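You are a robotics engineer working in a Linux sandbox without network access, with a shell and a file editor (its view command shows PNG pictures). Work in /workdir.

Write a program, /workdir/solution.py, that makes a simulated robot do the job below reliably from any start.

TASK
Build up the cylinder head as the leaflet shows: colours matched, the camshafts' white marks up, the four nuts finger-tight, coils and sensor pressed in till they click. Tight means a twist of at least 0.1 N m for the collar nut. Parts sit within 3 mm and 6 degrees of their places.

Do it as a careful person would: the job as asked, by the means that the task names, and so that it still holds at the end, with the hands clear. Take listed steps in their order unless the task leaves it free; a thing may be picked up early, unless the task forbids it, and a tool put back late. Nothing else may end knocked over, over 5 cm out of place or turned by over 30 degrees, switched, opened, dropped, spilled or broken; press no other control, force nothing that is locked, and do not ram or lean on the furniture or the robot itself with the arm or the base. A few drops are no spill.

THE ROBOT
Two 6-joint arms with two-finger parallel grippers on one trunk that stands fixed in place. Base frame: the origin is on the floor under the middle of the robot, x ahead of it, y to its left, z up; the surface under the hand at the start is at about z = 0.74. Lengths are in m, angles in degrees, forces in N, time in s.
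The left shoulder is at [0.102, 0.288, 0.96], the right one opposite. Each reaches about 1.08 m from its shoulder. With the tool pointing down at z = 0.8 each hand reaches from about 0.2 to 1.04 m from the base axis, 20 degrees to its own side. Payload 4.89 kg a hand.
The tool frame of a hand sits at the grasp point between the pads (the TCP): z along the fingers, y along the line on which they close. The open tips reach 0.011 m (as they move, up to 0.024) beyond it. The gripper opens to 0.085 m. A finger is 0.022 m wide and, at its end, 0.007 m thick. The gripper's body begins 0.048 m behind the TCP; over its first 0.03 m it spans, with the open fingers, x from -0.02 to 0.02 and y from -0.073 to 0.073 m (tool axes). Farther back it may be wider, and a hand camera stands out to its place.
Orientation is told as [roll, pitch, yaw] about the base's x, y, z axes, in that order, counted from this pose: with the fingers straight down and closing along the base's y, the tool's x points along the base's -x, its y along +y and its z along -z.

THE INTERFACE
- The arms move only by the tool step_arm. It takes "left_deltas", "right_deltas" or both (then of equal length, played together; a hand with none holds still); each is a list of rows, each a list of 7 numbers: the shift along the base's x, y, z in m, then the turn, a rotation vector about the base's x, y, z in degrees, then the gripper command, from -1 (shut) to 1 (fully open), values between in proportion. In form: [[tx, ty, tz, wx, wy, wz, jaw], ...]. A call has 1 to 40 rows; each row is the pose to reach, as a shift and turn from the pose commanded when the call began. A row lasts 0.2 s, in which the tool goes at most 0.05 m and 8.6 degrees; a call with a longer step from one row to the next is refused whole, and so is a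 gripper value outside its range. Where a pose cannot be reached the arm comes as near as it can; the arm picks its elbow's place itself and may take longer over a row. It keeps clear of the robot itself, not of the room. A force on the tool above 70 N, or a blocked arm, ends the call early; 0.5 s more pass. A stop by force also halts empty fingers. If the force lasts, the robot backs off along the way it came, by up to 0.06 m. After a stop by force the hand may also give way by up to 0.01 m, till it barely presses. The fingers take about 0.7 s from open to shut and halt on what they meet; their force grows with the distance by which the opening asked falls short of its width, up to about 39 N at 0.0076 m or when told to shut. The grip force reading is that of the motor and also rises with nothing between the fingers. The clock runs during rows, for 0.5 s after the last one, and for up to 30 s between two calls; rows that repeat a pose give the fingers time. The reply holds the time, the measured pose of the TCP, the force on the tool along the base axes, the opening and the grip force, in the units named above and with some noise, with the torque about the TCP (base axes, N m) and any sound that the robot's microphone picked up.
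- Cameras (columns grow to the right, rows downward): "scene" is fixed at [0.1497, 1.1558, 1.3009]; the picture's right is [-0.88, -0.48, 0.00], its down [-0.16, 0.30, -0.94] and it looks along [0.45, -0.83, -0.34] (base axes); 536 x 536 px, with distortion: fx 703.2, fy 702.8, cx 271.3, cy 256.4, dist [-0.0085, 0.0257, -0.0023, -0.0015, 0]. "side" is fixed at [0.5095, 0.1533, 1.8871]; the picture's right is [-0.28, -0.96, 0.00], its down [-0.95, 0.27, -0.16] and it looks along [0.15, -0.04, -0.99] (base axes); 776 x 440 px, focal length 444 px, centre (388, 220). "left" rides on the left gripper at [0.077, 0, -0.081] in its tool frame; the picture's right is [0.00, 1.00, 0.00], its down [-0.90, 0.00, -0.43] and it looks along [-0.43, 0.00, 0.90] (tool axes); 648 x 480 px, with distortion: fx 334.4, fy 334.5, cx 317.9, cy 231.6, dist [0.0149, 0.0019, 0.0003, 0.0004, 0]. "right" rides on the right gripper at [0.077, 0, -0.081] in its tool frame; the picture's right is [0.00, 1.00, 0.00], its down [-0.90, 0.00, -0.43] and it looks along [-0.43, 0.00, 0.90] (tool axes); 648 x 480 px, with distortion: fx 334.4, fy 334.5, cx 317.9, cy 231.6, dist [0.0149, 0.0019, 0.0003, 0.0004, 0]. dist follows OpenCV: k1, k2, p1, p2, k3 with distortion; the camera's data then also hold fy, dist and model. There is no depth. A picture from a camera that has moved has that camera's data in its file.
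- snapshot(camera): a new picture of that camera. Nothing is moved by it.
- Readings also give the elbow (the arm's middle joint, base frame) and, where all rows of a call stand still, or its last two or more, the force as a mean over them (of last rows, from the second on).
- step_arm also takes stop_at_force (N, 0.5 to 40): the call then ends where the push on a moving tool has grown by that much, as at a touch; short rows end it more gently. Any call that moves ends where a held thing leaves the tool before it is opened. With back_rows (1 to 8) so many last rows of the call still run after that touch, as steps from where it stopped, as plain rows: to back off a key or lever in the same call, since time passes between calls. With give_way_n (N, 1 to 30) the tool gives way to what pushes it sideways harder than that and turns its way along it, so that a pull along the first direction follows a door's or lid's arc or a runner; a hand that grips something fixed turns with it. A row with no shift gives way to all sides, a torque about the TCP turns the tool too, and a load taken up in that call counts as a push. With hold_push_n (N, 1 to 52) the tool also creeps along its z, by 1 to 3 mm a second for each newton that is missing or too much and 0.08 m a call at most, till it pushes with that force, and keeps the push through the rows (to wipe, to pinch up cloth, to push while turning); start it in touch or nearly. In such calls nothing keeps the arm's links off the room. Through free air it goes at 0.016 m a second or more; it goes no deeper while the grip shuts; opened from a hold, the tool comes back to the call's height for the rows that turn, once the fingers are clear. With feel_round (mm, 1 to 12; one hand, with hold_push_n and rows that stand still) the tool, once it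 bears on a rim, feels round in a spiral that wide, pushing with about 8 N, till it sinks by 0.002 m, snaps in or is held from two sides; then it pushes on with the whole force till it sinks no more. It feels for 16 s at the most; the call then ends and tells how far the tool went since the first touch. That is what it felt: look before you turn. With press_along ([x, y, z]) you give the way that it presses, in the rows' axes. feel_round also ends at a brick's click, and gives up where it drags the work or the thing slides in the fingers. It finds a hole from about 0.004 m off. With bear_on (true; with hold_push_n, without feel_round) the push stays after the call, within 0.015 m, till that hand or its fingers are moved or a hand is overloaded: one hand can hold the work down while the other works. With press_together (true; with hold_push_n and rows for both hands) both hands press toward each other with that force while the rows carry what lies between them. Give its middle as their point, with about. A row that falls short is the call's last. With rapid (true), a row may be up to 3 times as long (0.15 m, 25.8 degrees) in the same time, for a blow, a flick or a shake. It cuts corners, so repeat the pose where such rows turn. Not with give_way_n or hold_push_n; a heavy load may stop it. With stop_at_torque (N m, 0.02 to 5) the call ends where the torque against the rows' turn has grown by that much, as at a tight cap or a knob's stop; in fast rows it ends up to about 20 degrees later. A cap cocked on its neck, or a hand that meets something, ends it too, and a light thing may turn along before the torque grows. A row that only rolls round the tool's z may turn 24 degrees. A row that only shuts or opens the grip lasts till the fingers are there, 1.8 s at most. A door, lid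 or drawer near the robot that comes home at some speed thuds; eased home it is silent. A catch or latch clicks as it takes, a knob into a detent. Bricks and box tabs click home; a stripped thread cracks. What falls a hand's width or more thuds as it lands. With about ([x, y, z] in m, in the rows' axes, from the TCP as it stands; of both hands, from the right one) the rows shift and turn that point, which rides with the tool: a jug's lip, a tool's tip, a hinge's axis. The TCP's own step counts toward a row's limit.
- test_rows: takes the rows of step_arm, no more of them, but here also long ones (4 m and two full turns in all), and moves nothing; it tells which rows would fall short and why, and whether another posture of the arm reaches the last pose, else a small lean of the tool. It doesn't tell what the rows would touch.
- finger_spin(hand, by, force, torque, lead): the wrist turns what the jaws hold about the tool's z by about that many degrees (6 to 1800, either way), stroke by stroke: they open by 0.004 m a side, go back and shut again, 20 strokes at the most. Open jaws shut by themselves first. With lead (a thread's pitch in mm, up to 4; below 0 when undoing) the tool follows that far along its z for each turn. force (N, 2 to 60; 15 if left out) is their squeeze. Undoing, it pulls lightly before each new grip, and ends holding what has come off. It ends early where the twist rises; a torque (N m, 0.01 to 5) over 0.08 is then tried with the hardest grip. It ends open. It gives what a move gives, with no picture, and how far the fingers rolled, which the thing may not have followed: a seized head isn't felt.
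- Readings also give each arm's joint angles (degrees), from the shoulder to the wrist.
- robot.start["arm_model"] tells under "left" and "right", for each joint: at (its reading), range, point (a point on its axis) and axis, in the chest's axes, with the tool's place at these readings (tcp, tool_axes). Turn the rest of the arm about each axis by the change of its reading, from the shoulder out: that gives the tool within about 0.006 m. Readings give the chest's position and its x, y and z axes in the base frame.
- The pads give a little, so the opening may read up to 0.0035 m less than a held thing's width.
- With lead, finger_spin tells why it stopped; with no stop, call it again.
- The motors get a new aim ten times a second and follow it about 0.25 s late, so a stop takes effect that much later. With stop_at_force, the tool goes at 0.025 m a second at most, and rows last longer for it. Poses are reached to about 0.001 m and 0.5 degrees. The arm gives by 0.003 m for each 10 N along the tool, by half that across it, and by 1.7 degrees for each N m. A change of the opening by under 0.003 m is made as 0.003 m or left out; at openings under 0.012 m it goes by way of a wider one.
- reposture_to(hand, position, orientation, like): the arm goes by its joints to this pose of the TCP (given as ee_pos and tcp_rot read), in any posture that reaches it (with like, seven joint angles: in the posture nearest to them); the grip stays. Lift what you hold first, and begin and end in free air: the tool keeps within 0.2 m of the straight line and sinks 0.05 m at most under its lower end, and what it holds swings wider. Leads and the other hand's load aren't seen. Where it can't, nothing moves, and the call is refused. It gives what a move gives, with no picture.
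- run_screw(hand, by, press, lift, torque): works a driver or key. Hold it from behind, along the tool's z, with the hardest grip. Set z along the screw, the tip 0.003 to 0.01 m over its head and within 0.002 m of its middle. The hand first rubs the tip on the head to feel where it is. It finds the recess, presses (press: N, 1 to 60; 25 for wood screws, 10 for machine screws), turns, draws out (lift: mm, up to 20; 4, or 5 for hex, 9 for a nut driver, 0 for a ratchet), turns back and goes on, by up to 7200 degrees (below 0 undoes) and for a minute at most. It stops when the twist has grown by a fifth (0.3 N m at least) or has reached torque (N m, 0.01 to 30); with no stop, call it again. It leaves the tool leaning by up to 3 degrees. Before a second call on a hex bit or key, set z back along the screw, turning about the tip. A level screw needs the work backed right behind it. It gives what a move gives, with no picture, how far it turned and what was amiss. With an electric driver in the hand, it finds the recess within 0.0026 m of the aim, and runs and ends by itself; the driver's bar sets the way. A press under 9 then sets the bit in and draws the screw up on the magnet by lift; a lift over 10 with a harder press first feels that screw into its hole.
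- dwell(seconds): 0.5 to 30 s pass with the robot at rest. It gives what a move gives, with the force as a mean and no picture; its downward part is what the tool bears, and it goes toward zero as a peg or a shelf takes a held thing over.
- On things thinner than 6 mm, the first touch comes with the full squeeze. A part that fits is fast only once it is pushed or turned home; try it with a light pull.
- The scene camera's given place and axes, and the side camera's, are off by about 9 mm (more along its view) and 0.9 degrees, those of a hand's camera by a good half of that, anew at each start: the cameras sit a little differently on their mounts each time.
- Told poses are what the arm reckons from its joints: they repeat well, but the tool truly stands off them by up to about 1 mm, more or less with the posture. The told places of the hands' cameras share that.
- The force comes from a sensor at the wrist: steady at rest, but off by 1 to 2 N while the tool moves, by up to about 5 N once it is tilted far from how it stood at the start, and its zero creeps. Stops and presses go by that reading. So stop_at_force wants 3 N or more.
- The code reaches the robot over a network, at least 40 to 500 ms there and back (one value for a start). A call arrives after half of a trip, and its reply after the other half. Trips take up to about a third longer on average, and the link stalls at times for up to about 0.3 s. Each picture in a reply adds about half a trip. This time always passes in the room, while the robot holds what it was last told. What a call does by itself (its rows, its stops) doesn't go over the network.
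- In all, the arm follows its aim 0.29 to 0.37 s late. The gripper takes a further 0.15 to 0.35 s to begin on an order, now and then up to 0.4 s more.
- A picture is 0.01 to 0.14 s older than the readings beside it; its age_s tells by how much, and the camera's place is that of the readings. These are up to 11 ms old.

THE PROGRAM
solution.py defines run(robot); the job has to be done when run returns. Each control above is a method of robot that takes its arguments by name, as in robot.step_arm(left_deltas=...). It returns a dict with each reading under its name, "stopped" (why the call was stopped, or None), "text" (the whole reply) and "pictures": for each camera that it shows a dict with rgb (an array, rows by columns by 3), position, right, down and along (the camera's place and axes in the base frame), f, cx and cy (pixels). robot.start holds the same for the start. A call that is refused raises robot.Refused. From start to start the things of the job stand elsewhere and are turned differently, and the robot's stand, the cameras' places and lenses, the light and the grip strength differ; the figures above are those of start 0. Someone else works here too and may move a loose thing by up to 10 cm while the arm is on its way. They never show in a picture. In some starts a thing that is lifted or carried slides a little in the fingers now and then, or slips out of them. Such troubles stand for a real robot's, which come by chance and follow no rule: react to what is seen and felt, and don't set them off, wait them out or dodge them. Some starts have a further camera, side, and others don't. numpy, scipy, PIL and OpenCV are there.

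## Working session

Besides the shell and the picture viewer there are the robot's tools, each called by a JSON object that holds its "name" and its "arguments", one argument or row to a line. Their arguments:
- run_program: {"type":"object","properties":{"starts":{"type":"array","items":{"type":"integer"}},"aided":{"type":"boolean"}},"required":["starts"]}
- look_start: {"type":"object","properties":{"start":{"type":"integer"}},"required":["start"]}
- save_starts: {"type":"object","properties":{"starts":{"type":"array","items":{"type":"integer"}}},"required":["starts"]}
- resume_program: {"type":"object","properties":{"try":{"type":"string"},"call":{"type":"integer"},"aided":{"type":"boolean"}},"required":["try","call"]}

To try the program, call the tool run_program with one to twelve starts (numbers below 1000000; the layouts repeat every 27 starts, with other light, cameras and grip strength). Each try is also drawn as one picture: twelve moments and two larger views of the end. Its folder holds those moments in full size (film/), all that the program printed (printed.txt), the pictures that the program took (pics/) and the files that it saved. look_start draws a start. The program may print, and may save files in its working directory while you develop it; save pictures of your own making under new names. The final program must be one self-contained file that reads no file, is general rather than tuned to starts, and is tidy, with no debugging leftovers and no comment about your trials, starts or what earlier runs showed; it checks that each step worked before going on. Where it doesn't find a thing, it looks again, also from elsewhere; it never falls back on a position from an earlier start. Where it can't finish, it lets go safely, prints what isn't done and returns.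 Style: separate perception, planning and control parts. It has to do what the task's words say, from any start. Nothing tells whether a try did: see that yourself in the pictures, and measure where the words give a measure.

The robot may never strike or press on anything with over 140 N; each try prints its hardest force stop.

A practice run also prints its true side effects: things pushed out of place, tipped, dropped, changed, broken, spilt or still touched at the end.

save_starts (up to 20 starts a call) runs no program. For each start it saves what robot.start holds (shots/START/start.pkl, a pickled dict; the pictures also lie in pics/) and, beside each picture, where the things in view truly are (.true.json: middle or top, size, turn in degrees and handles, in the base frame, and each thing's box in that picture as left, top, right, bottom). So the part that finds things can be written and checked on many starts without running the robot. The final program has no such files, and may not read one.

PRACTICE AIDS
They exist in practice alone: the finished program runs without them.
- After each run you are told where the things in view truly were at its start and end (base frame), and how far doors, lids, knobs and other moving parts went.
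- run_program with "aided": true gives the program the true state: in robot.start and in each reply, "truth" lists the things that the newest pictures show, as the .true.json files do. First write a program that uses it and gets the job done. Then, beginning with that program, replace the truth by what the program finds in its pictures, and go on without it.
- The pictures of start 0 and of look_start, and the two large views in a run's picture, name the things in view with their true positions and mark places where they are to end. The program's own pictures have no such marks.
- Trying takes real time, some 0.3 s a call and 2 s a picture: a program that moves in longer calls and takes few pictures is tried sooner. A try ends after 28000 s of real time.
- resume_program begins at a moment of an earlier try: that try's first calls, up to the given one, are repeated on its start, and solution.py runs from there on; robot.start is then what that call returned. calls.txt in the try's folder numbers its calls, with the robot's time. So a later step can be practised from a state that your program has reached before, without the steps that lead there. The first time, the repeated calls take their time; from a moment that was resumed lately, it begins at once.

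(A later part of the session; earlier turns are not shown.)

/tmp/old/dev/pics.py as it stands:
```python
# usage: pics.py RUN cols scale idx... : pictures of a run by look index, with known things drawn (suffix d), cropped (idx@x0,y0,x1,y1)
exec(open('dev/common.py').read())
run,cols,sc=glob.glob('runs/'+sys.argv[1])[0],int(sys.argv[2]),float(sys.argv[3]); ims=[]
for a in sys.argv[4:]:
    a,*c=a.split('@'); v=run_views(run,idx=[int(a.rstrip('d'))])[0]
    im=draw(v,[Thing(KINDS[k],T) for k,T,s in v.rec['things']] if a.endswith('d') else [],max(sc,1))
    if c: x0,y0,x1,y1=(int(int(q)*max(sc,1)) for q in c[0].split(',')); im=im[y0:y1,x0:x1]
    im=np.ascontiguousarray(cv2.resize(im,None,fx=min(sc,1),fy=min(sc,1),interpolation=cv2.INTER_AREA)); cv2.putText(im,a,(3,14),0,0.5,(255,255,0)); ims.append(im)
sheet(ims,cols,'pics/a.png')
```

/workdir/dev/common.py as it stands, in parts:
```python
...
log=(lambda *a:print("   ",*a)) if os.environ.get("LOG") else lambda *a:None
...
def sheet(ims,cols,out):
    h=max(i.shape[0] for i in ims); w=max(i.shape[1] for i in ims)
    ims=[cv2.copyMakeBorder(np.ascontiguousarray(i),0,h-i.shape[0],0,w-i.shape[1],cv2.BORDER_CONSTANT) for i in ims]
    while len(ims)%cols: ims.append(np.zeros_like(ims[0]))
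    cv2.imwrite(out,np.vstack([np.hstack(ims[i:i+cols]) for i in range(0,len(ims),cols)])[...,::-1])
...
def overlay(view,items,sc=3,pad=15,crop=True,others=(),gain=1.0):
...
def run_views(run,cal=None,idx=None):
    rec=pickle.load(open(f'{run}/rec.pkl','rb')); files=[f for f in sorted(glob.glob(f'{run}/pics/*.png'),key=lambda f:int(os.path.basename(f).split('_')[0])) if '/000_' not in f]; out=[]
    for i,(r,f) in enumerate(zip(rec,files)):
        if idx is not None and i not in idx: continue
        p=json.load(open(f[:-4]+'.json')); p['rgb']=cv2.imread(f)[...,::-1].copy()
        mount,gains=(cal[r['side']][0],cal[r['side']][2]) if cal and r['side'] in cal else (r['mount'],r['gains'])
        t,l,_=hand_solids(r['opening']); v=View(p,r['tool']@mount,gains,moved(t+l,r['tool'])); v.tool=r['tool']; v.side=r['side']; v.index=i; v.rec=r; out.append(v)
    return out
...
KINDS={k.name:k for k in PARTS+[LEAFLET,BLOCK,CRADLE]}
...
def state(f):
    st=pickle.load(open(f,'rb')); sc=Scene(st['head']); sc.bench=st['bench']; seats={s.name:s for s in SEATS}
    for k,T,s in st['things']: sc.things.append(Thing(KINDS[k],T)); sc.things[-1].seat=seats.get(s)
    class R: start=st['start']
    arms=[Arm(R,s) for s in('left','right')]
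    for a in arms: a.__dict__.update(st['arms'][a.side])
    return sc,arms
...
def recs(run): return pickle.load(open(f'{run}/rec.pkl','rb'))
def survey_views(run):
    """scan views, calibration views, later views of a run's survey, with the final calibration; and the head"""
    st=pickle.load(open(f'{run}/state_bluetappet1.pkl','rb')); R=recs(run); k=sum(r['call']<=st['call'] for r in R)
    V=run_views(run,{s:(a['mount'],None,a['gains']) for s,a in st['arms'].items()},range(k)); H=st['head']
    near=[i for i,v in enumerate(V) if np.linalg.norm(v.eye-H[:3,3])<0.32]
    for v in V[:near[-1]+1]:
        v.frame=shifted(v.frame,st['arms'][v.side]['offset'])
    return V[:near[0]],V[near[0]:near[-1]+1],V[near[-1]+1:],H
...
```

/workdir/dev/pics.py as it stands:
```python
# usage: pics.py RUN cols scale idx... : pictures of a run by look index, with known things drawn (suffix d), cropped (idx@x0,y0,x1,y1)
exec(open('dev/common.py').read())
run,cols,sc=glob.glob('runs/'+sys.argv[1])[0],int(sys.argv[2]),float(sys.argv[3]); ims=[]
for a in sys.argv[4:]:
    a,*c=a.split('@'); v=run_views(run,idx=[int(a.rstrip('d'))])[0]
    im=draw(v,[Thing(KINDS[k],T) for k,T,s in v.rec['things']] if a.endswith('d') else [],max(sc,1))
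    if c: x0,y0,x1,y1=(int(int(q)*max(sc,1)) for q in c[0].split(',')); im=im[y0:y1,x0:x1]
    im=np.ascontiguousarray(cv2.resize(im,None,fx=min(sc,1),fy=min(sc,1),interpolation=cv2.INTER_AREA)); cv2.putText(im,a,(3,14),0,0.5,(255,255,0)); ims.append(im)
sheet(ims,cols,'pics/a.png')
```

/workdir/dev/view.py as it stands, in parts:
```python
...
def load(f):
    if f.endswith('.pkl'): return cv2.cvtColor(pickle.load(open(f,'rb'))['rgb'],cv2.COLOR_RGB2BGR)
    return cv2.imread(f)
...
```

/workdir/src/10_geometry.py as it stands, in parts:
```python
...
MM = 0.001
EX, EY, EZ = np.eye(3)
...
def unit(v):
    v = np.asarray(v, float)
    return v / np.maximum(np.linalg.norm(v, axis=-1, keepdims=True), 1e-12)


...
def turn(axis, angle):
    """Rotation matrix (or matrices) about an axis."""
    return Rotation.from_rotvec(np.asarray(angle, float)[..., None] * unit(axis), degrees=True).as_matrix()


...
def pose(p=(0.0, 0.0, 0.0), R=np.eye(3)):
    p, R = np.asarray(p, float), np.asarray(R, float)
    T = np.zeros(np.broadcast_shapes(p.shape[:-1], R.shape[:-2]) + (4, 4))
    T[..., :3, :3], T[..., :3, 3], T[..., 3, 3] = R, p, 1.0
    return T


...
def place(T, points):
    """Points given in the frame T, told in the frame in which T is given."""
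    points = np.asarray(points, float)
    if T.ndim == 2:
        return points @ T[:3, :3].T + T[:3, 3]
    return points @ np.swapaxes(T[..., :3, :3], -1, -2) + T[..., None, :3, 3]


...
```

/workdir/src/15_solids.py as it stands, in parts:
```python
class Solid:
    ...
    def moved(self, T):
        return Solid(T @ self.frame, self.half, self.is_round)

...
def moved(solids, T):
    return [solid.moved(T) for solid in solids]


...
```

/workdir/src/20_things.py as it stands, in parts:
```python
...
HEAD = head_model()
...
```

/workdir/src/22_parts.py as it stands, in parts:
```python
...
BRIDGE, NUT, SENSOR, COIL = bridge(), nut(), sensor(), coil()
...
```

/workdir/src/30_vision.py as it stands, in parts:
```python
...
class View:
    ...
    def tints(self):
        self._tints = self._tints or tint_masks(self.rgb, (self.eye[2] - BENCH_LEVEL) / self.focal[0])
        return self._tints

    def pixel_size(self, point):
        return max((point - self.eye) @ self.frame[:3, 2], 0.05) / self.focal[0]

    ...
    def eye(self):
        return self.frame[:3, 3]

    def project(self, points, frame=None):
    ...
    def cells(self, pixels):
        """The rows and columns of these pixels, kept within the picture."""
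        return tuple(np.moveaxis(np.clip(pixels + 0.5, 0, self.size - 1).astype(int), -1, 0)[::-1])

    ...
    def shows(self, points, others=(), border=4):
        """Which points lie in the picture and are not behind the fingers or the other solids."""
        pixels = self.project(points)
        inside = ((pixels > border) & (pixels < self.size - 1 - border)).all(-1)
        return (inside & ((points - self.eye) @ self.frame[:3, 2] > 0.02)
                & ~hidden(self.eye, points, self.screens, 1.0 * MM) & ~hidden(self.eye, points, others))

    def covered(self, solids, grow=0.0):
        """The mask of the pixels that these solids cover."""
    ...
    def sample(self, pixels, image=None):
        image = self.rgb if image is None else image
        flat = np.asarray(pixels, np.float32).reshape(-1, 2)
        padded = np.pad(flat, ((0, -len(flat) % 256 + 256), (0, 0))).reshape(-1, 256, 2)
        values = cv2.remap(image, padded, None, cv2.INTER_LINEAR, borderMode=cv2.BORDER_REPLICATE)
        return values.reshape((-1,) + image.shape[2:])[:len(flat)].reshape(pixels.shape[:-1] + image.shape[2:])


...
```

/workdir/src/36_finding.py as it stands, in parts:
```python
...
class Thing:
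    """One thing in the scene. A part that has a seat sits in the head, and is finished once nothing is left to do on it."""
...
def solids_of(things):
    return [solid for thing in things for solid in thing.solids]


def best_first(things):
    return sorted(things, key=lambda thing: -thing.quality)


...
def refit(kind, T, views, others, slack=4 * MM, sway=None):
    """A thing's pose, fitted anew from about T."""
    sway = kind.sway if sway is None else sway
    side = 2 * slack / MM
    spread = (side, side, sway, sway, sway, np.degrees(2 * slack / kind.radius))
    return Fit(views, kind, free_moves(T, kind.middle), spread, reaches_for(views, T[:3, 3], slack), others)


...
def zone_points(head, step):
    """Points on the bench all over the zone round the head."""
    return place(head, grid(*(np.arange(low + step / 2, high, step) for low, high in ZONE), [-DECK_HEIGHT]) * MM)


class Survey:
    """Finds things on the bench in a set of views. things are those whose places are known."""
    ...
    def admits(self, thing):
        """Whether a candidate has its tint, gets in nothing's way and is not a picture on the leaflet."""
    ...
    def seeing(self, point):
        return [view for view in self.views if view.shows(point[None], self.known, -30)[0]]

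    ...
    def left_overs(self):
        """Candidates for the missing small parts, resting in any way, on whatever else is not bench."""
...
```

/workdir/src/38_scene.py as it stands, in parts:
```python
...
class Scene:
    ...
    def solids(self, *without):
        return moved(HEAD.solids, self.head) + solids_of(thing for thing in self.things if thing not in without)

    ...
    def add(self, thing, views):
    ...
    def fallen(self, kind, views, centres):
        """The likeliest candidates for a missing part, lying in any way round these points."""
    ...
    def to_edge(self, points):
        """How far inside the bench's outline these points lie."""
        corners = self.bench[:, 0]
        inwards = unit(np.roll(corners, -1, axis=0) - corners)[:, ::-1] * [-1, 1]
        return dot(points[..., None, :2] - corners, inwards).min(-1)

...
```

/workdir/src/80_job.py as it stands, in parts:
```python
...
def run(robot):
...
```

View /workdir/pics/a.png

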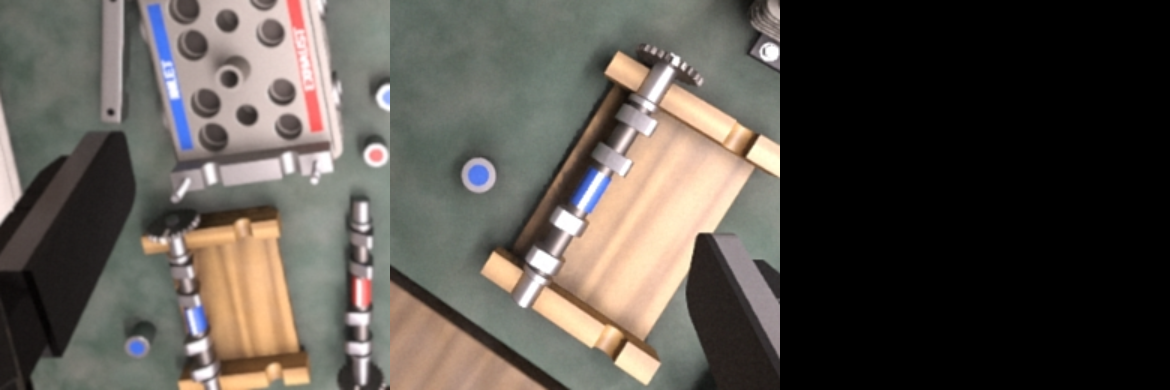

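```bash
cd /workdir; cat > dev/t_flip2.py <<'E'
exec(open('/workdir/dev/common.py').read())
FLIP=pose(R=turn(EX,180))
DISC=np.array([turn(EZ,a)@[r,0,109] for a in range(0,360,20) for r in (14,18,22)])*MM
def bare(T,views,others,kind):
    v=[]
    for view in views:
        P=place(T,DISC); s=view.shows(P,others); c=view.cells(view.project(P[s]))
        v.append(view.tints['bench'][c]|view.tints['wood'][c])
    v=np.concatenate(v); return v.mean() if len(v)>10 else np.nan
def one(run):
    R=recs(run); out=[]
    L=open(run+'/log.txt').read().split('\n'); last=[]
    for l in L:
        if ' look ' in l and 'last' not in l: last.append(int(l.split()[-1]))
        if 'inspected' in l and 'camshaft' in l:
            name=l.split('inspected ')[1].split(' [')[0]; kind=KINDS[name]; idx=last[-2:]
            if idx[-1]+1>=len(R): continue
            V=run_views(run,idx=idx+[idx[-1]+1]); th=R[idx[-1]+1]['things']
            T=[T for k,T,s in th if k==name]
            if not T: continue
            T=T[0]; st=pickle.load(open(f'{run}/state_bluetappet1.pkl','rb'))
            others=moved(HEAD.solids,st['head'])+solids_of(Thing(KINDS[k],P) for k,P,s in th if k!=name)
            r=[]
            for views in (V[:2],V[2:]):
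                a,b=(refit(kind,P,views,others) for P in (T,T@FLIP)); r+=[a.merit-b.merit,a.count,bare(T,views,others,kind),bare(T@FLIP,views,others,kind)]
            out.append((run[5:],name,*np.round(r,2)))
    return out
from multiprocessing import Pool
runs=sorted(r for r in glob.glob('runs/02[0-5]_*') if os.path.exists(r+'/state_bluetappet1.pkl') and os.path.exists(r+'/rec.pkl'))
R=sum(Pool(2).map(one,runs,1),[]); pickle.dump(R,open('/tmp/flip.pkl','wb')); print(len(R))
A=np.array([r[2:] for r in R],float)
for c in (0,4):
    print('pct merit diff',np.percentile(A[:,c],[0,3,5,10,25,50,75]),'bare own',np.nanpercentile(A[:,c+2],[25,50,75,95]),'bare other',np.nanpercentile(A[:,c+3],[5,10,25,50]))
    for i in np.argsort(A[:,c])[:9]: print('  ',R[i][:2],A[i,c:c+4])
E
time python3 dev/t_flip2.py
```

```text
149
pct merit diff [-23.66  -5.85  -4.12   0.02   5.04  10.79  18.91] bare own [0.15 0.61 0.76 0.81] bare other [0.68 0.73 0.78 0.82]
   ('025_start204', 'red camshaft') [-23.66 365.     0.86    nan]
   ('025_start204', 'blue camshaft') [-17.28 361.     1.     0.78]
   ('020_start139', 'red camshaft') [ -7.91 309.     0.7     nan]
   ('021_start148', 'red camshaft') [ -7.23 340.     0.74   0.77]
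   ('023_start157', 'blue camshaft') [ -6.09 367.     0.37    nan]
   ('025_start204', 'blue camshaft') [ -5.55 348.     0.83   0.52]
   ('021_start147', 'red camshaft') [ -5.02 314.     0.66   0.68]
   ('024_start193', 'red camshaft') [ -4.39 331.     0.73   0.68]
   ('024_start190', 'red camshaft') [ -3.72 329.     0.74   0.76]
pct merit diff [-17.73 -10.96 -10.25  -6.85  -3.31   1.6    5.56] bare own [0.23 0.82 0.86 0.92] bare other [0.81 0.81 0.83 0.89]
   ('023_start177', 'blue camshaft') [-17.73 168.     0.84    nan]
   ('023_start160', 'blue camshaft') [-15.04 178.     0.28    nan]
   ('025_start204', 'red camshaft') [-11.97 171.     0.8     nan]
   ('024_start189', 'red camshaft') [-11.55 131.      nan   0.8 ]
   ('021_start148', 'blue camshaft') [-11.48 158.     0.15    nan]
   ('021_start155', 'blue camshaft') [-10.3  172.     0.04    nan]
   ('023_start152', 'red camshaft') [-10.27 146.     0.75    nan]
   ('024_start190', 'blue camshaft') [-10.27 178.     0.41    nan]
   ('020_start141', 'blue camshaft') [-10.22 152.     0.82    nan]
real	0m27.302s
user	0m50.843s
sys	0m1.040s
```

```bash
cd /workdir; cat > dev/t_flip3.py <<'E'
exec(open('/workdir/dev/common.py').read())
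DISC=np.array([turn(EZ,a)@[r,0,109] for a in range(0,360,20) for r in (14,18,22)])*MM
ims=[]
for run,name in (('020_start139','red camshaft'),('021_start148','red camshaft'),('023_start157','blue camshaft')):
    run='runs/'+run; R=recs(run); last=[]
    for l in open(run+'/log.txt'):
        if ' look ' in l and 'last' not in l: last.append(int(l.split()[-1]))
        if 'inspected '+name in l:
            idx=last[-2:]; T=[T for k,T,s in R[idx[-1]+1]['things'] if k==name][0]
            for v in run_views(run,idx=idx):
                im=v.raw.copy()
                for p in v.project(place(T,DISC)): cv2.circle(im,tuple(np.int32(p)),1,(255,0,255),-1)
                ims.append(cv2.resize(im,None,fx=0.66,fy=0.66,interpolation=cv2.INTER_AREA))
            break
sheet(ims,3,'pics/a.png')
E
python3 dev/t_flip3.py; cat src/54_views.py
```

```text
def orientations(leans, spin_step=20):
    """Tool orientations with each of these leans, in eight directions, and with spins all round."""
    vectors = [lean * turn(EZ, way) @ EX for lean in leans for way in range(0, 360, 45 if lean else 360)]
    spins = np.arange(-180.0, 180.0, spin_step)
    return tool_rotation(np.repeat(vectors, len(spins), axis=0), np.tile(spins, len(vectors)))


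VIEW_TURNS = orientations((0, 14, 28, 42))
VIEW_AIM = unit([0.0, -0.12, 1.0])


def best_view(arm, target, distances, obstacles, slant=10.0, wrist=None, avoid=()):
    """The tool pose from which the arm's camera best sees the target, and its cost; or None.

    slant is the wanted angle of the view from the vertical, wrist the wanted angle of the last
    joint, and avoid lists camera places that the view should differ from.
    """
    turns = np.tile(VIEW_TURNS, (len(distances), 1, 1))
    distance = np.repeat(distances, len(VIEW_TURNS))
    sight = turns @ arm.mount[:3, :3] @ VIEW_AIM
    eyes = target - sight * distance[:, None]
    poses = pose(eyes - turns @ arm.mount[:3, 3], turns)
    wrists = arm.kinematics.solve(poses)[0][:, 5]
    wanted = arm.wrist if wrist is None else wrist
    cost = (np.abs(angle_between(sight, -EZ) - slant) / 10 + angle_between(turns[:, :, 2], -EZ) / 40
            + np.abs(wrists - wanted) / (120 if wrist is None else 15) + np.abs(distance - distances[0]) / 0.04)
    for eye in avoid:
        cost += np.maximum(30 - angle_between(sight, target - eye), 0) / 4
    cost += 2.0 * arm.misgivings(poses, 0.05)
    order = np.argsort(cost)
    order = order[arm.planner.reaches(poses[order], 15 * MM)]
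    body = hand_body(FINGER_OPEN)
    for batch in np.array_split(order, len(order) // 40 + 1):
        for i in batch[arm.planner.clearance(poses[batch], body, obstacles, 0.02) > 0.012] if len(batch) else ():
            if not hidden(eyes[i], (target - 0.02 * sight[i])[None], [s for s in obstacles if s.distance(target) > 0]).any():
                return poses[i], cost[i]
    return None
```

View /workdir/pics/a.png

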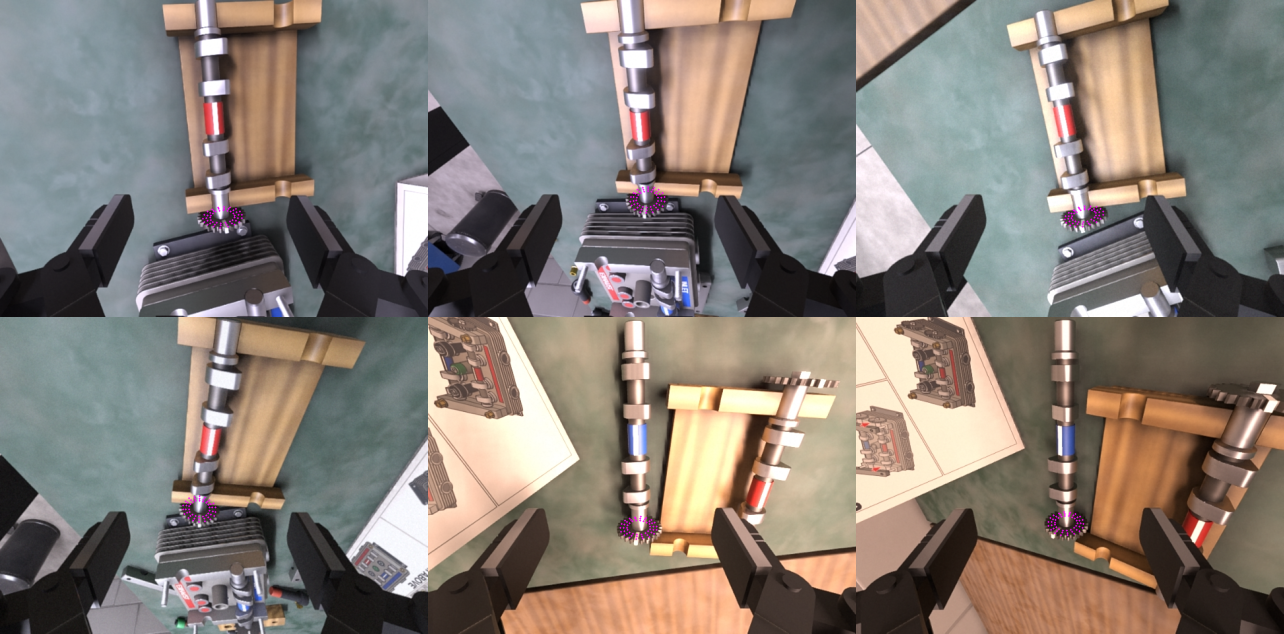

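```bash
cd /workdir; cat > dev/t_flip4.py <<'E'
exec(open('/workdir/dev/common.py').read())
FLIP=pose(R=turn(EX,180))
ANG=np.arange(0,360,2.0); RING=turn(EZ,ANG)@EX
def feats(kind,T,view,others):
    g=np.log(view.rgb.mean(-1).astype(np.float32)+12); own=moved(kind.solids[:6]+kind.solids[7:],T)
    if not hasattr(view,'mag'):
        b=cv2.GaussianBlur(g,(0,0),0.7); view.mag=np.hypot(cv2.Sobel(b,-1,1,0),cv2.Sobel(b,-1,0,1))/8; view.g=g
    free=~view.covered(view.screens+own,2*MM); free[[0,1,-1,-2]]=free[:,[0,1,-1,-2]]=False
    oth=view.covered(others,1.5*MM)
    def at(r,z=109.3):
        P=place(T,RING*r*MM+z*MM*EZ); px=view.project(P); c=view.cells(px); return px,free[c]&view.shows(P,others),oth[c]
    px,ok,o=at(24.5)
    if ok.sum()<40: return None
    ok2=ok&~o
    m=view.mag[view.cells(px)]
    prof=view.sample(px,g[...,None].repeat(3,-1))[...,0]; hp=prof-uniform_filter1d(prof,9,mode='wrap')
    p2,k2,o2=at(17); p3,k3,o3=at(36); k3&=~o3
    dark=np.median(g[view.cells(p3)][k3])-np.median(g[view.cells(p2)][k2]) if k3.sum()>10 and k2.sum()>10 else np.nan
    return [np.median(m[ok]),np.median(m[ok2]) if ok2.sum()>20 else np.nan,np.percentile(np.abs(hp[ok]),70),dark,ok.sum(),view.pixel_size(T[:3,3])*1000,abs(unit(view.eye-place(T,109*MM*EZ))@T[:3,2])]
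def one(run):
    R=recs(run); out=[]; last=[]; st=pickle.load(open(f'{run}/state_bluetappet1.pkl','rb')); scan=survey_views(run)[0]; seen=set()
    for l in open(run+'/log.txt'):
        if ' look ' in l and 'last' not in l: last.append(int(l.split()[-1]))
        if 'inspected' in l and 'camshaft' in l:
            name=l.split('inspected ')[1].split(' [')[0]; kind=KINDS[name]; idx=last[-2:]
            if idx[-1]+1>=len(R): continue
            V=run_views(run,idx=idx+[idx[-1]+1]); th=R[idx[-1]+1]['things']; T=[T for k,T,s in th if k==name]
            if not T: continue
            T=T[0]@(FLIP if '204' in run else np.eye(4))
            others=moved(HEAD.solids,st['head'])+solids_of(Thing(KINDS[k],P) for k,P,s in th if k!=name)
            sets=[('close',T,V[:2],others),('last',T,V[2:],others)]
            if name not in seen:
                seen.add(name); T0=[T for k,T,s in st['things'] if k==name]
                if T0: sets.append(('scan',T0[0]@(FLIP if '204' in run else np.eye(4)),scan,moved(HEAD.solids,st['head'])+solids_of(Thing(KINDS[k],P) for k,P,s in st['things'] if k!=name)))
            for what,T,views,others in sets:
                a,b=(refit(kind,P,views,others) for P in (T,T@FLIP))
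                out.append(dict(run=run[5:],name=name,what=what,dm=a.merit-b.merit,count=a.count,tilt=a.pose[2,2],own=[f for v in views for f in [feats(kind,T,v,others)] if f],other=[f for v in views for f in [feats(kind,T@FLIP,v,others)] if f]))
    return out
from multiprocessing import Pool
runs=sorted(r for r in glob.glob('runs/02[0-5]_*') if os.path.exists(r+'/state_bluetappet1.pkl') and os.path.exists(r+'/rec.pkl'))
R=sum(Pool(2).map(one,runs,1),[]); pickle.dump(R,open('/tmp/flip.pkl','wb')); print(len(R))
np.set_printoptions(precision=3)
for what in ('scan','close','last'):
    S=[r for r in R if r['what']==what]; print(what,len(S),'dm',np.percentile([r['dm'] for r in S],[0,2,5,25,50]).round(1),'none seen',sum(not(r['own'] or r['other']) for r in S))
    A,B=(np.array([f for r in S for f in r[k]]) for k in('own','other'))
    for c in range(4): print('  f',c,len(A),np.nanpercentile(A[:,c],[0,2,10,50,90]),len(B),np.nanpercentile(B[:,c],[10,50,90,98,100]))
E
time python3 dev/t_flip4.py
```

```text
416
scan 118 dm [-27.   11.4  19.2  35.9  48.9] none seen 0
  f 0 346 [0.013 0.04  0.073 0.106 0.152] 345 [0.008 0.02  0.046 0.131 0.15 ]
  f 1 346 [0.008 0.022 0.046 0.101 0.15 ] 345 [0.008 0.019 0.041 0.136 0.176]
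  f 2 346 [0.004 0.021 0.032 0.068 0.126] 345 [0.003 0.005 0.03  0.068 0.134]
  f 3 346 [-0.528 -0.356 -0.143  0.396  0.747] 345 [-0.055  0.023  0.13   0.318  0.868]
close 149 dm [-7.9 -5.1 -2.6  5.6 10.8] none seen 0
  f 0 295 [0.029 0.037 0.062 0.128 0.169] 187 [0.005 0.008 0.019 0.025 0.098]
  f 1 295 [0.006 0.012 0.053 0.116 0.167] 187 [0.005 0.007 0.015 0.022 0.038]
  f 2 295 [0.036 0.067 0.116 0.188 0.274] 187 [0.004 0.008 0.042 0.083 0.1  ]
  f 3 295 [-0.515 -0.238  0.264  0.691  0.878] 187 [-0.074  0.035  0.185  0.403  0.718]
last 149 dm [-17.7 -11.5 -10.2  -2.5   1.8] none seen 0
  f 0 121 [0.019 0.075 0.103 0.132 0.154] 31 [0.007 0.011 0.016 0.021 0.022]
  f 1 121 [0.015 0.075 0.093 0.126 0.152] 31 [0.007 0.011 0.016 0.03  0.032]
  f 2 121 [0.137 0.169 0.225 0.322 0.405] 31 [0.008 0.042 0.088 0.103 0.104]
  f 3 121 [-0.769 -0.237  0.33   0.765  0.957] 31 [-0.007  0.072  0.21   0.232  0.243]
real	0m56.851s
user	1m44.989s
sys	0m3.019s
```

```bash
cd /workdir; python3 - <<'E'
import pickle,numpy as np
np.set_printoptions(precision=3,suppress=True,linewidth=200)
R=pickle.load(open('/tmp/flip.pkl','rb'))
def ev(fs,c,t): return sum(np.nan_to_num(np.clip(np.log(f[c]/t),-1,1)) for f in fs)
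for what in('scan','close','last'):
  S=[r for r in R if r['what']==what]
  for c,t in((0,0.035),(1,0.03)):
    d=np.array([ev(r['own'],c,t)-ev(r['other'],c,t) for r in S]); print(what,c,np.percentile(d,[0,1,2,5,25,50]))
  d=np.array([ev(r['own'],0,0.035)-ev(r['other'],0,0.035) for r in S])
  for i in np.argsort(d)[:5]: r=S[i]; print('   ',r['run'],r['name'],round(d[i],2),'dm',round(r['dm']),'tilt',round(r['tilt'],2),np.array([f[0] for f in r['own']]),np.array([f[0] for f in r['other']]))
E
```

```text
scan 0 [-1.495 -0.721  1.37   1.798  3.04   3.947]
scan 1 [-2.316 -0.018  0.398  1.368  2.531  3.336]
    025_start212 red camshaft -1.49 dm 9 tilt 0.05 [0.013 0.019 0.04 ] [0.133 0.01 ]
    023_start147 red camshaft -1.15 dm -27 tilt 0.04 [0.14  0.013] [0.102 0.015 0.094]
    021_start156 blue camshaft 1.36 dm 43 tilt -0.0 [0.097 0.06 ] [0.122 0.017 0.032]
    021_start147 red camshaft 1.38 dm 2 tilt 0.01 [0.13  0.015] [0.074 0.01  0.021 0.021]
    023_start160 blue camshaft 1.44 dm 38 tilt 0.07 [0.157 0.073] [0.052 0.047 0.024 0.035]
close 0 [1.106 1.756 1.939 2.    2.53  3.   ]
close 1 [-0.327  0.82   0.996  1.087  2.     2.971]
    023_start147 red camshaft 1.11 dm 8 tilt 0.1 [0.039 0.124] []
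    023_start160 blue camshaft 1.75 dm 1 tilt -0.0 [0.17  0.074] [0.008 0.098]
    025_start207 red camshaft 1.76 dm 28 tilt 0.01 [0.049 0.036] [0.024 0.012]
    021_start153 red camshaft 1.95 dm 8 tilt 0.01 [0.076 0.034] [0.025 0.015]
    020_start135 red camshaft 1.95 dm 32 tilt 0.01 [0.075 0.06 ] [0.041 0.016]
last 0 [-0.588  0.511  0.603  0.782  1.     1.   ]
last 1 [-0.671 -0.04   0.     0.     0.914  1.   ]
    025_start204 blue camshaft -0.59 dm 5 tilt 0.1 [0.019] []
    024_start189 red camshaft 0.45 dm -12 tilt 0.09 [] [0.022]
    024_start192 blue camshaft 0.58 dm 5 tilt 0.02 [] [0.02]
    024_start189 red camshaft 0.6 dm 0 tilt 0.08 [] [0.019]
    020_start136 blue camshaft 0.72 dm -6 tilt 0.01 [0.072] []
```

```bash
cd /workdir; grep -h -o "found {[^}]*}" runs/02[0-5]_*/log.txt | sort | uniq -c; grep -l "found {'" runs/02[0-5]_*/log.txt | tr '\n' ' '; grep -n "found {" dev/harness.py | cut -c1-200; sed -n 1,62p src/30_vision.py; python3 dev/pics.py 025_start204 3 0.66 0 1 2 3 4 5
```

```text
      3 found {'coil': 1}
runs/021_start150/log.txt runs/023_start177/log.txt runs/025_start204/log.txt # ======================================================================================
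# PERCEPTION: pictures, and fitting the parts' outlines to them
# ======================================================================================

class View:
    """A picture with its camera model. The camera's frame has x right, y down and z ahead."""

    def __init__(self, picture, frame=None, gains=(1.0, 1.0, 1.0), screens=()):
        self.told = camera_frame(picture)
        self.frame = self.told if frame is None else frame
        self.focal = np.array([picture["f"], picture.get("fy", picture["f"])], float)
        self.centre = np.array([picture["cx"], picture["cy"]], float)
        self.dist = np.array(picture.get("dist", np.zeros(5)), float)
        self.raw = picture["rgb"]
        self.size = np.array(self.raw.shape[1::-1])
        self.screens = list(screens)
        self.balance(gains)

    def balance(self, gains):
        self.rgb = cv2.GaussianBlur(self.raw.astype(np.float32), (0, 0), 0.6) * np.float32(gains)
        self._tints = None

    @property
    def tints(self):
        self._tints = self._tints or tint_masks(self.rgb, (self.eye[2] - BENCH_LEVEL) / self.focal[0])
        return self._tints

    def pixel_size(self, point):
        return max((point - self.eye) @ self.frame[:3, 2], 0.05) / self.focal[0]

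    @property
    def eye(self):
        return self.frame[:3, 3]

    def project(self, points, frame=None):
        frame = self.frame if frame is None else frame
        local = (points - frame[:3, 3]) @ frame[:3, :3]
        depth = np.maximum(local[..., 2], 1e-4)
        flat = local[..., :2] / depth[..., None]
        x, y = np.clip(flat[..., 0], -1.2, 1.2), np.clip(flat[..., 1], -1.2, 1.2)
        k1, k2, p1, p2, k3 = self.dist
        r2 = x * x + y * y
        radial = r2 * (k1 + r2 * (k2 + r2 * k3))
        bend = np.stack([x * radial + 2 * p1 * x * y + p2 * (r2 + 2 * x * x),
                         y * radial + p1 * (r2 + 2 * y * y) + 2 * p2 * x * y], -1)
        return (flat + bend) * self.focal + self.centre

    def cells(self, pixels):
        """The rows and columns of these pixels, kept within the picture."""
        return tuple(np.moveaxis(np.clip(pixels + 0.5, 0, self.size - 1).astype(int), -1, 0)[::-1])

    def rays(self, pixels):
        pixels = np.asarray(pixels, float)
        matrix = np.array([[self.focal[0], 0, self.centre[0]], [0, self.focal[1], self.centre[1]], [0, 0, 1]])
        flat = cv2.undistortPoints(pixels.reshape(-1, 1, 2), matrix, self.dist).reshape(pixels.shape)
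        return unit(np.concatenate([flat, np.ones(flat.shape[:-1] + (1,))], -1) @ self.frame[:3, :3].T)

    def on_level(self, pixels, z):
        """Where the pixels' rays meet the level z."""
        rays = self.rays(pixels)
        return self.eye + rays * ((z - self.eye[2]) / np.minimum(rays[..., 2:], -1e-3))
```

View /workdir/pics/a.png

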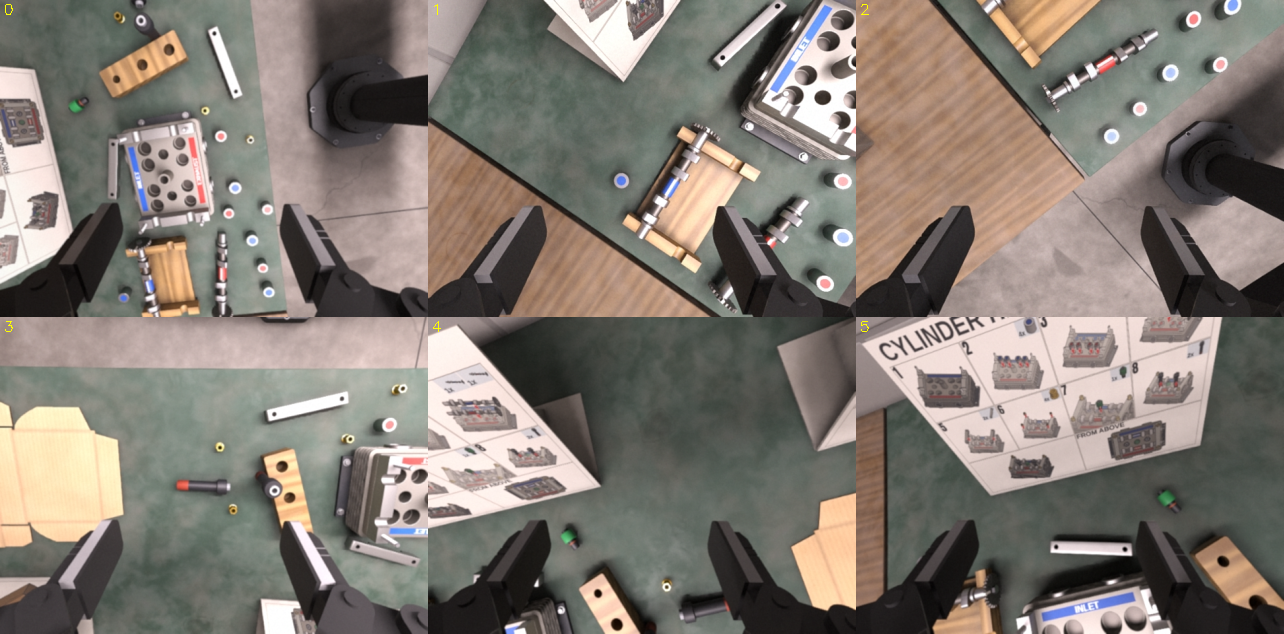

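```bash
cd /workdir; for r in 021_start150 023_start177; do grep -n -E "STATE before (nut|sensor|coil)|FOUND|inspected coil|TROUBLE" runs/$r/log.txt | cut -c1-110 | tail -12; done; cat > dev/t_stand.py <<'E'
exec(open('/workdir/dev/common.py').read())
for run in ('runs/021_start150','runs/023_start177','runs/025_start204'):
    scan,cal,later,H=survey_views(run); sc,arms=state(run+'/state_bluetappet1.pkl')
    V=scan+[v for v in cal+later if np.linalg.norm(v.eye-H[:3,3])>0.36]; print(run,len(scan),len(V))
    sv=Survey(V,H,sc.things); t=time.time()
    for c in best_first(sv.left_overs())[:4]: print('  lo',c.middle*1000,c.pose[2,:3],round(c.quality,2),sv.admits(c))
    print(time.time()-t); t=time.time()
    for c in sc.fallen(COIL,V,[c for c in zone_points(H,220)+0.03*EZ if sc.to_edge(c)>-0.1])[:3]: print('  fa',c.middle*1000,c.pose[2,:3],round(c.quality,2))
    print(time.time()-t)
E
python3 dev/t_stand.py
```

```text
674:[455 1794.3] TROUBLE a sensor was not where it had been
713:[481 1850.7] #### STATE before coil 1 call 481 real 1545
719:[485 1866.3] inspected coil [ 811.89 -362.53  754.12] [1.   0.   0.05]
744:[502 1903.4] FOUND coil [ 811.78 -362.49  752.67] [-1.    0.    0.06] 0.64 stage 0
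745:[502 1903.4] TROUBLE a coil was not where it had been
750:[505 1922.5] inspected coil [ 785.37 -295.85  753.6 ] [1.   0.   0.06]
789:[535 2007.2] FOUND coil [704.43 240.67 753.48] [ 1.   -0.    0.06] 0.75 stage 0
790:[535 2007.2] TROUBLE a coil was not where it had been
796:[539 2024.4] inspected coil [704.74 240.26 753.97] [ 1.   -0.    0.05]
834:[565 2088.0] #### STATE before coil 2 call 565 real 1736
840:[569 2103.1] inspected coil [ 811.86 -362.59  752.52] [-1.    0.    0.03]
864:[586 2148.3] inspected coil [705.17 235.35 753.73] [1.   0.   0.05]
555:[377 1340.6] #### STATE before nut 3 call 377 real 1094
585:[396 1543.9] #### STATE before nut 4 call 396 real 1252
619:[418 1749.6] #### STATE before sensor call 418 real 1427
689:[468 1875.1] #### STATE before coil 1 call 468 real 1528
697:[474 1894.9] inspected coil [ 811.65 -363.05  753.  ] [1.   0.   0.06]
722:[491 1937.0] FOUND coil [ 811.78 -363.08  752.78] [1.   0.   0.06] 0.67 stage 0
723:[491 1937.0] TROUBLE a coil was not where it had been
730:[496 1959.7] inspected coil [ 786.98 -297.09  753.61] [1.   0.   0.06]
756:[515 2010.8] inspected coil [ 663.74 -143.7   753.36] [1.   0.   0.06]
794:[541 2069.5] #### STATE before coil 2 call 541 real 1692
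802:[547 2091.0] inspected coil [ 811.98 -363.17  752.72] [1.   0.   0.06]
828:[566 2144.9] inspected coil [ 664.9  -145.07  753.09] [1.   0.   0.06]
runs/021_start150 6 18
  lo [ 794.1  -254.23  790.99] [0.01 0.02 1.  ] 0.36 True
  lo [1213.48  165.54  749.45] [1.   0.   0.06] 0.31 False
  lo [ 790.91 -246.06  789.86] [ 0. -0. -1.] 0.28 True
  lo [ 793.06 -256.96  789.62] [-0.04  0.   -1.  ] 0.26 True
4.152747631072998
  fa [ 808.16 -369.73  766.66] [-1.    0.01  0.07] 0.42
  fa [734.74  74.08 826.57] [ 1.   -0.04  0.03] 0.36
  fa [816.89 -19.04 827.58] [-0.03  0.02  1.  ] 0.36
76.35662508010864
runs/023_start177 6 19
  lo [ 794.25 -255.94  789.72] [-0.04  0.02 -1.  ] 0.24 True
  lo [ 787.05 -263.83  790.23] [-0.  0.  1.] 0.24 True
  lo [ 799.34 -259.7   789.66] [-0.    0.03  1.  ] 0.23 True
  lo [909.37  -3.45 789.46] [ 0.04  0.03 -1.  ] 0.21 True
4.025270462036133
  fa [752.97  42.2  816.21] [ 1.   -0.   -0.07] 0.37
  fa [813.29  69.29 832.1 ] [-0.01  0.04  1.  ] 0.34
  fa [813.44  69.96 829.62] [-0.    0.05  1.  ] 0.34
70.07925271987915
runs/025_start204 7 20
  lo [1189.19  170.2   751.15] [ 0.99 -0.    0.11] 0.26 True
  lo [ 794.26 -257.35  789.76] [-0.03  0.02 -1.  ] 0.22 True
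  lo [755.5  384.77 790.28] [-0.01 -0.01 -1.  ] 0.21 True
  lo [929.06 196.84 790.05] [-0.01  0.03  1.  ] 0.21 True
4.845846176147461
  fa [814.48 -21.01 829.83] [-0.03 -0.    1.  ] 0.34
  fa [816.68 -19.9  822.72] [-0.   -0.1   0.99] 0.32
  fa [787.69  89.42 821.16] [-0.99 -0.01  0.16] 0.31
79.41447019577026
```

```bash
cd /workdir; cat > dev/t_stand2.py <<'E'
exec(open('/workdir/dev/common.py').read())
ims=[]
for run in ('runs/021_start150','runs/023_start177','runs/025_start204'):
    scan,cal,later,H=survey_views(run); sc,arms=state(run+'/state_bluetappet1.pkl')
    V=scan+[v for v in cal+later if np.linalg.norm(v.eye-H[:3,3])>0.36]
    sv=Survey(V,H,sc.things); S=sv.seeing(np.array([0.794,-0.254,0.79]))
    fits=[refit(COIL,pose([0.794+x*MM,-0.254+y*MM,sc.level]),S,sv.known) for x in(-8,0,8) for y in(-8,0,8,16)]
    f=max(fits,key=lambda f:f.merit); print(run,len(S),f.pose[:3,3]*1000,round(f.quality,2),f.count,[round(g.quality,2) for g in fits])
    print([round(refit(COIL,f.pose,[v],sv.known).quality,2) for v in S])
    if '204' in run:
        for v in S[:8]:
            im=overlay(v,[(COIL,f.pose)],3,22,others=sv.known); k=260/max(im.shape[:2]); ims.append(cv2.resize(im,None,fx=k,fy=k))
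sheet(ims,4,'pics/a.png')
E
python3 dev/t_stand2.py; cat src/37_fallen.py
```

```text
runs/021_start150 9 [ 793.39 -251.72  741.48] 0.66 669 [np.float64(0.18), np.float64(0.21), np.float64(0.29), np.float64(0.17), np.float64(0.19), np.float64(0.66), np.float64(0.34), np.float64(0.18), np.float64(0.23), np.float64(0.2), np.float64(0.19), np.float64(0.27)]
[np.float64(0.72), np.float64(0.66), np.float64(0.65), np.float64(0.77), np.float64(1.0), np.float64(0.77), np.float64(0.64), np.float64(0.91), np.float64(0.63)]
runs/023_start177 9 [ 794.08 -252.96  741.23] 0.67 822 [np.float64(0.22), np.float64(0.23), np.float64(0.27), np.float64(0.23), np.float64(0.2), np.float64(0.67), np.float64(0.34), np.float64(0.18), np.float64(0.24), np.float64(0.21), np.float64(0.19), np.float64(0.25)]
[np.float64(0.7), np.float64(0.64), np.float64(0.73), np.float64(0.82), np.float64(0.69), np.float64(0.82), np.float64(0.92), np.float64(0.69), np.float64(0.6)]
runs/025_start204 9 [ 794.22 -251.87  741.11] 0.63 883 [np.float64(0.18), np.float64(0.22), np.float64(0.27), np.float64(0.25), np.float64(0.2), np.float64(0.63), np.float64(0.29), np.float64(0.22), np.float64(0.21), np.float64(0.22), np.float64(0.22), np.float64(0.25)]
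[np.float64(0.7), np.float64(0.62), np.float64(0.69), np.float64(0.77), np.float64(0.53), np.float64(0.84), np.float64(0.64), np.float64(0.74), np.float64(0.91)]
def sphere_points(count):
    heights = np.linspace(-1, 1, 2 * count + 1)[1::2]
    angles = np.arange(count) * np.pi * (3 - np.sqrt(5))
    return np.stack([np.cos(angles) * np.sqrt(1 - heights ** 2), np.sin(angles) * np.sqrt(1 - heights ** 2), heights], -1)


SIGHTS = sphere_points(160)


@lru_cache(maxsize=None)
def silhouettes(kind):
    """For each of the SIGHTS, points on a kind's outlines, and points a little farther along them."""
    result = []
    for eye in kind.middle + 0.3 * SIGHTS:
        points, tangents, _, _ = outline_points(kind.outlines, eye)
        seen = np.flatnonzero(~hidden(eye, points, kind.solids, -0.3 * MM))
        seen = seen[np.linspace(0, len(seen) - 1, 32).astype(int)]
        result.append(np.concatenate([points[seen], points[seen] + MM * tangents[seen]]))
    return np.array(result)


class EdgeMap:
    """How much more than elsewhere a view shows edges of each direction round each pixel."""

    BINS = 8

    def __init__(self, view, tolerance):
        image = np.sqrt(view.rgb + 10)
        across, down = (cv2.Sobel(image, -1, dx, 1 - dx, scale=0.25) for dx in (1, 0))
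        slopes = np.array([np.linalg.norm(down * np.cos(a) - across * np.sin(a), axis=-1)
                           for a in np.arange(self.BINS) * np.pi / self.BINS], np.float32)
        edges = np.clip((slopes - 0.15) / 0.6, 0, 1) * (slopes > 0.9 * slopes.max(0)) * ~view.covered(view.screens, MM)
        near = [cv2.GaussianBlur(cv2.dilate(edge, disc(tolerance)), (0, 0), tolerance / 2) for edge in edges]
        self.view, self.maps = view, np.array([edge - 0.7 * cv2.GaussianBlur(edge, (0, 0), 4 * tolerance) for edge in near])
        self.maps[:, [0, -1]] = self.maps[:, :, [0, -1]] = 0

    def scores(self, kind, poses):
        """How well the edges agree with a part at each of these poses."""
        eyes = np.einsum("ni,nij->nj", self.view.eye - poses[:, :3, 3], poses[:, :3, :3]) - kind.middle
        pixels = self.view.project(place(poses, silhouettes(kind)[np.argmax(eyes @ SIGHTS.T, axis=1)]))
        pixels, onward = np.split(pixels, 2, axis=1)
        bins = np.round(heading(onward - pixels) * self.BINS / 180).astype(int) % self.BINS
        return self.maps[(bins, *self.view.cells(pixels))].mean(1)


class Dragnet:
    """Finds a part however it has come to rest, by trying it out on whatever is not bare bench."""

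    RADIUS = 0.16

    def __init__(self, survey, near, allowed):
        self.survey, self.near, step, radius = survey, near, 4 * MM, self.RADIUS
        self.views = sorted(survey.views, key=lambda view: not view.shows(near[None], (), 40)[0])[:8]
        self.edges = [EdgeMap(view, 2.5 * MM / view.pixel_size(near)) for view in self.views]
        self.relief = Relief(survey.known, near - radius - 0.12, near + radius + 0.12, step, -2 * MM)
        self.relief.heights = np.maximum(self.relief.heights + 2 * MM, survey.level)
        marks = np.arange(-radius, radius, step)
        places = near * [1, 1, 0] + grid(marks, marks, [0])
        self.places = places[(np.linalg.norm(places - near * [1, 1, 0], axis=1) < radius) & allowed(places)]
        self.places = self.places[self.relief.under(self.places) < survey.level + 0.13]

    def tinted(self, tint, points, grow=0.0):
        """In how many views the tint shows within a distance of each point; for a negative one, all round it."""
        count = 0
        for view in self.views:
            mask = np.uint8(view.tints[tint] & ~view.covered(view.screens))
            kernel = disc(2 * abs(grow) / view.pixel_size(self.near))
            mask = (cv2.dilate if grow > 0 else cv2.erode)(mask, kernel)
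            mask[[0, -1]] = mask[:, [0, -1]] = 0
            count = count + mask[view.cells(view.project(points))]
        return count

    def resting_poses(self, kind):
        """The poses in which the part could lie: in any way if it is short, else tipped as its supports make it."""
        columns = self.places[:, None] + (self.relief.under(self.places)[:, None, None] + np.arange(5, 50, 8)[:, None] * MM) * EZ
        possible = self.tinted("bench", columns, -3 * MM) == 0
        banded = kind.tint != "hole" and kind.radius > 0.022
        if banded:
            possible &= self.tinted(kind.tint, columns, np.linalg.norm(kind.mark - kind.middle) + 8 * MM) > 0
        places, shape = self.places[possible.any(1)], kind.skin - kind.middle
        step = np.degrees(5 * MM / kind.radius)
        lying, poses = swing(kind.axis, EX), []
        for yaw in np.arange(0, 180 if kind is BRIDGE else 360, step) if len(places) else ():
            tilts = np.linspace(-90, 90, 9) if kind.radius < 0.03 else np.linspace(-16, 16, 33) * min(step * 0.75, 4)
            turns = turn(EZ, yaw) @ turn(EY, tilts) @ lying
            heights = np.array([self.relief.bearing(places, shape @ R.T) for R in turns])
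            lowest = heights <= heights.min(0) + (9 * MM if kind.radius < 0.03 else 1e-6)
            chosen, spots = np.nonzero(lowest)
            if kind.radius < 0.03:
                heights = np.minimum(heights, heights.min(0) + 2 * MM)
            poses.append(pose(places[spots] + heights[lowest][:, None] * EZ - turns[chosen] @ kind.middle, turns[chosen]))
        poses = np.concatenate(poses + [np.zeros((0, 4, 4))])
        spine = kind.middle + np.outer([-0.7, 0, 0.7], kind.axis) * np.abs(shape @ kind.axis).max()
        poses = poses[(self.tinted("bench", place(poses, spine), -3 * MM) == 0).all(1)]
        return poses[self.tinted(kind.tint, place(poses, kind.mark[None])[:, 0], 4 * MM) > 0] if banded else poses

    def candidates(self, kind, further=()):
        """The best fits of a part, from the most promising of its resting poses and from some further ones."""
        poses = self.resting_poses(kind)
        scores = np.concatenate([sum(edges.scores(kind, batch) for edges in self.edges)
                                 for batch in np.array_split(poses, len(poses) // 4000 + 1)])
        ends = place(poses, kind.middle + np.outer([-1, 1], kind.axis) * kind.radius)
        starts = [T for T in further if np.linalg.norm(T[:2, 3] - self.near[:2]) < 2 * self.RADIUS]
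        while len(starts) < 24 + len(further) and scores.max(initial=0) > 0:
            starts.append(poses[np.argmax(scores)])
            scores[np.linalg.norm(ends - ends[np.argmax(scores)], axis=-1).max(1) < 9 * MM] = 0
        fits = sorted(self.fitted(kind, starts), key=lambda fit: -fit.merit)[:4]
        fits = self.fitted(kind, [T for fit in fits for T in (fit.pose, *kind.mistakable(fit.pose))])
        self.fits, self.count = fits, len(poses)  #dev
        return [likeliest(kind, fits)] if fits else []

    def fitted(self, kind, starts):
        fits = [refit(kind, T, self.views, self.survey.known, 4 * MM, 6.0) for T in starts]
        return [fit for fit in fits if self.survey.admits(Thing(kind, fit.pose))]
```

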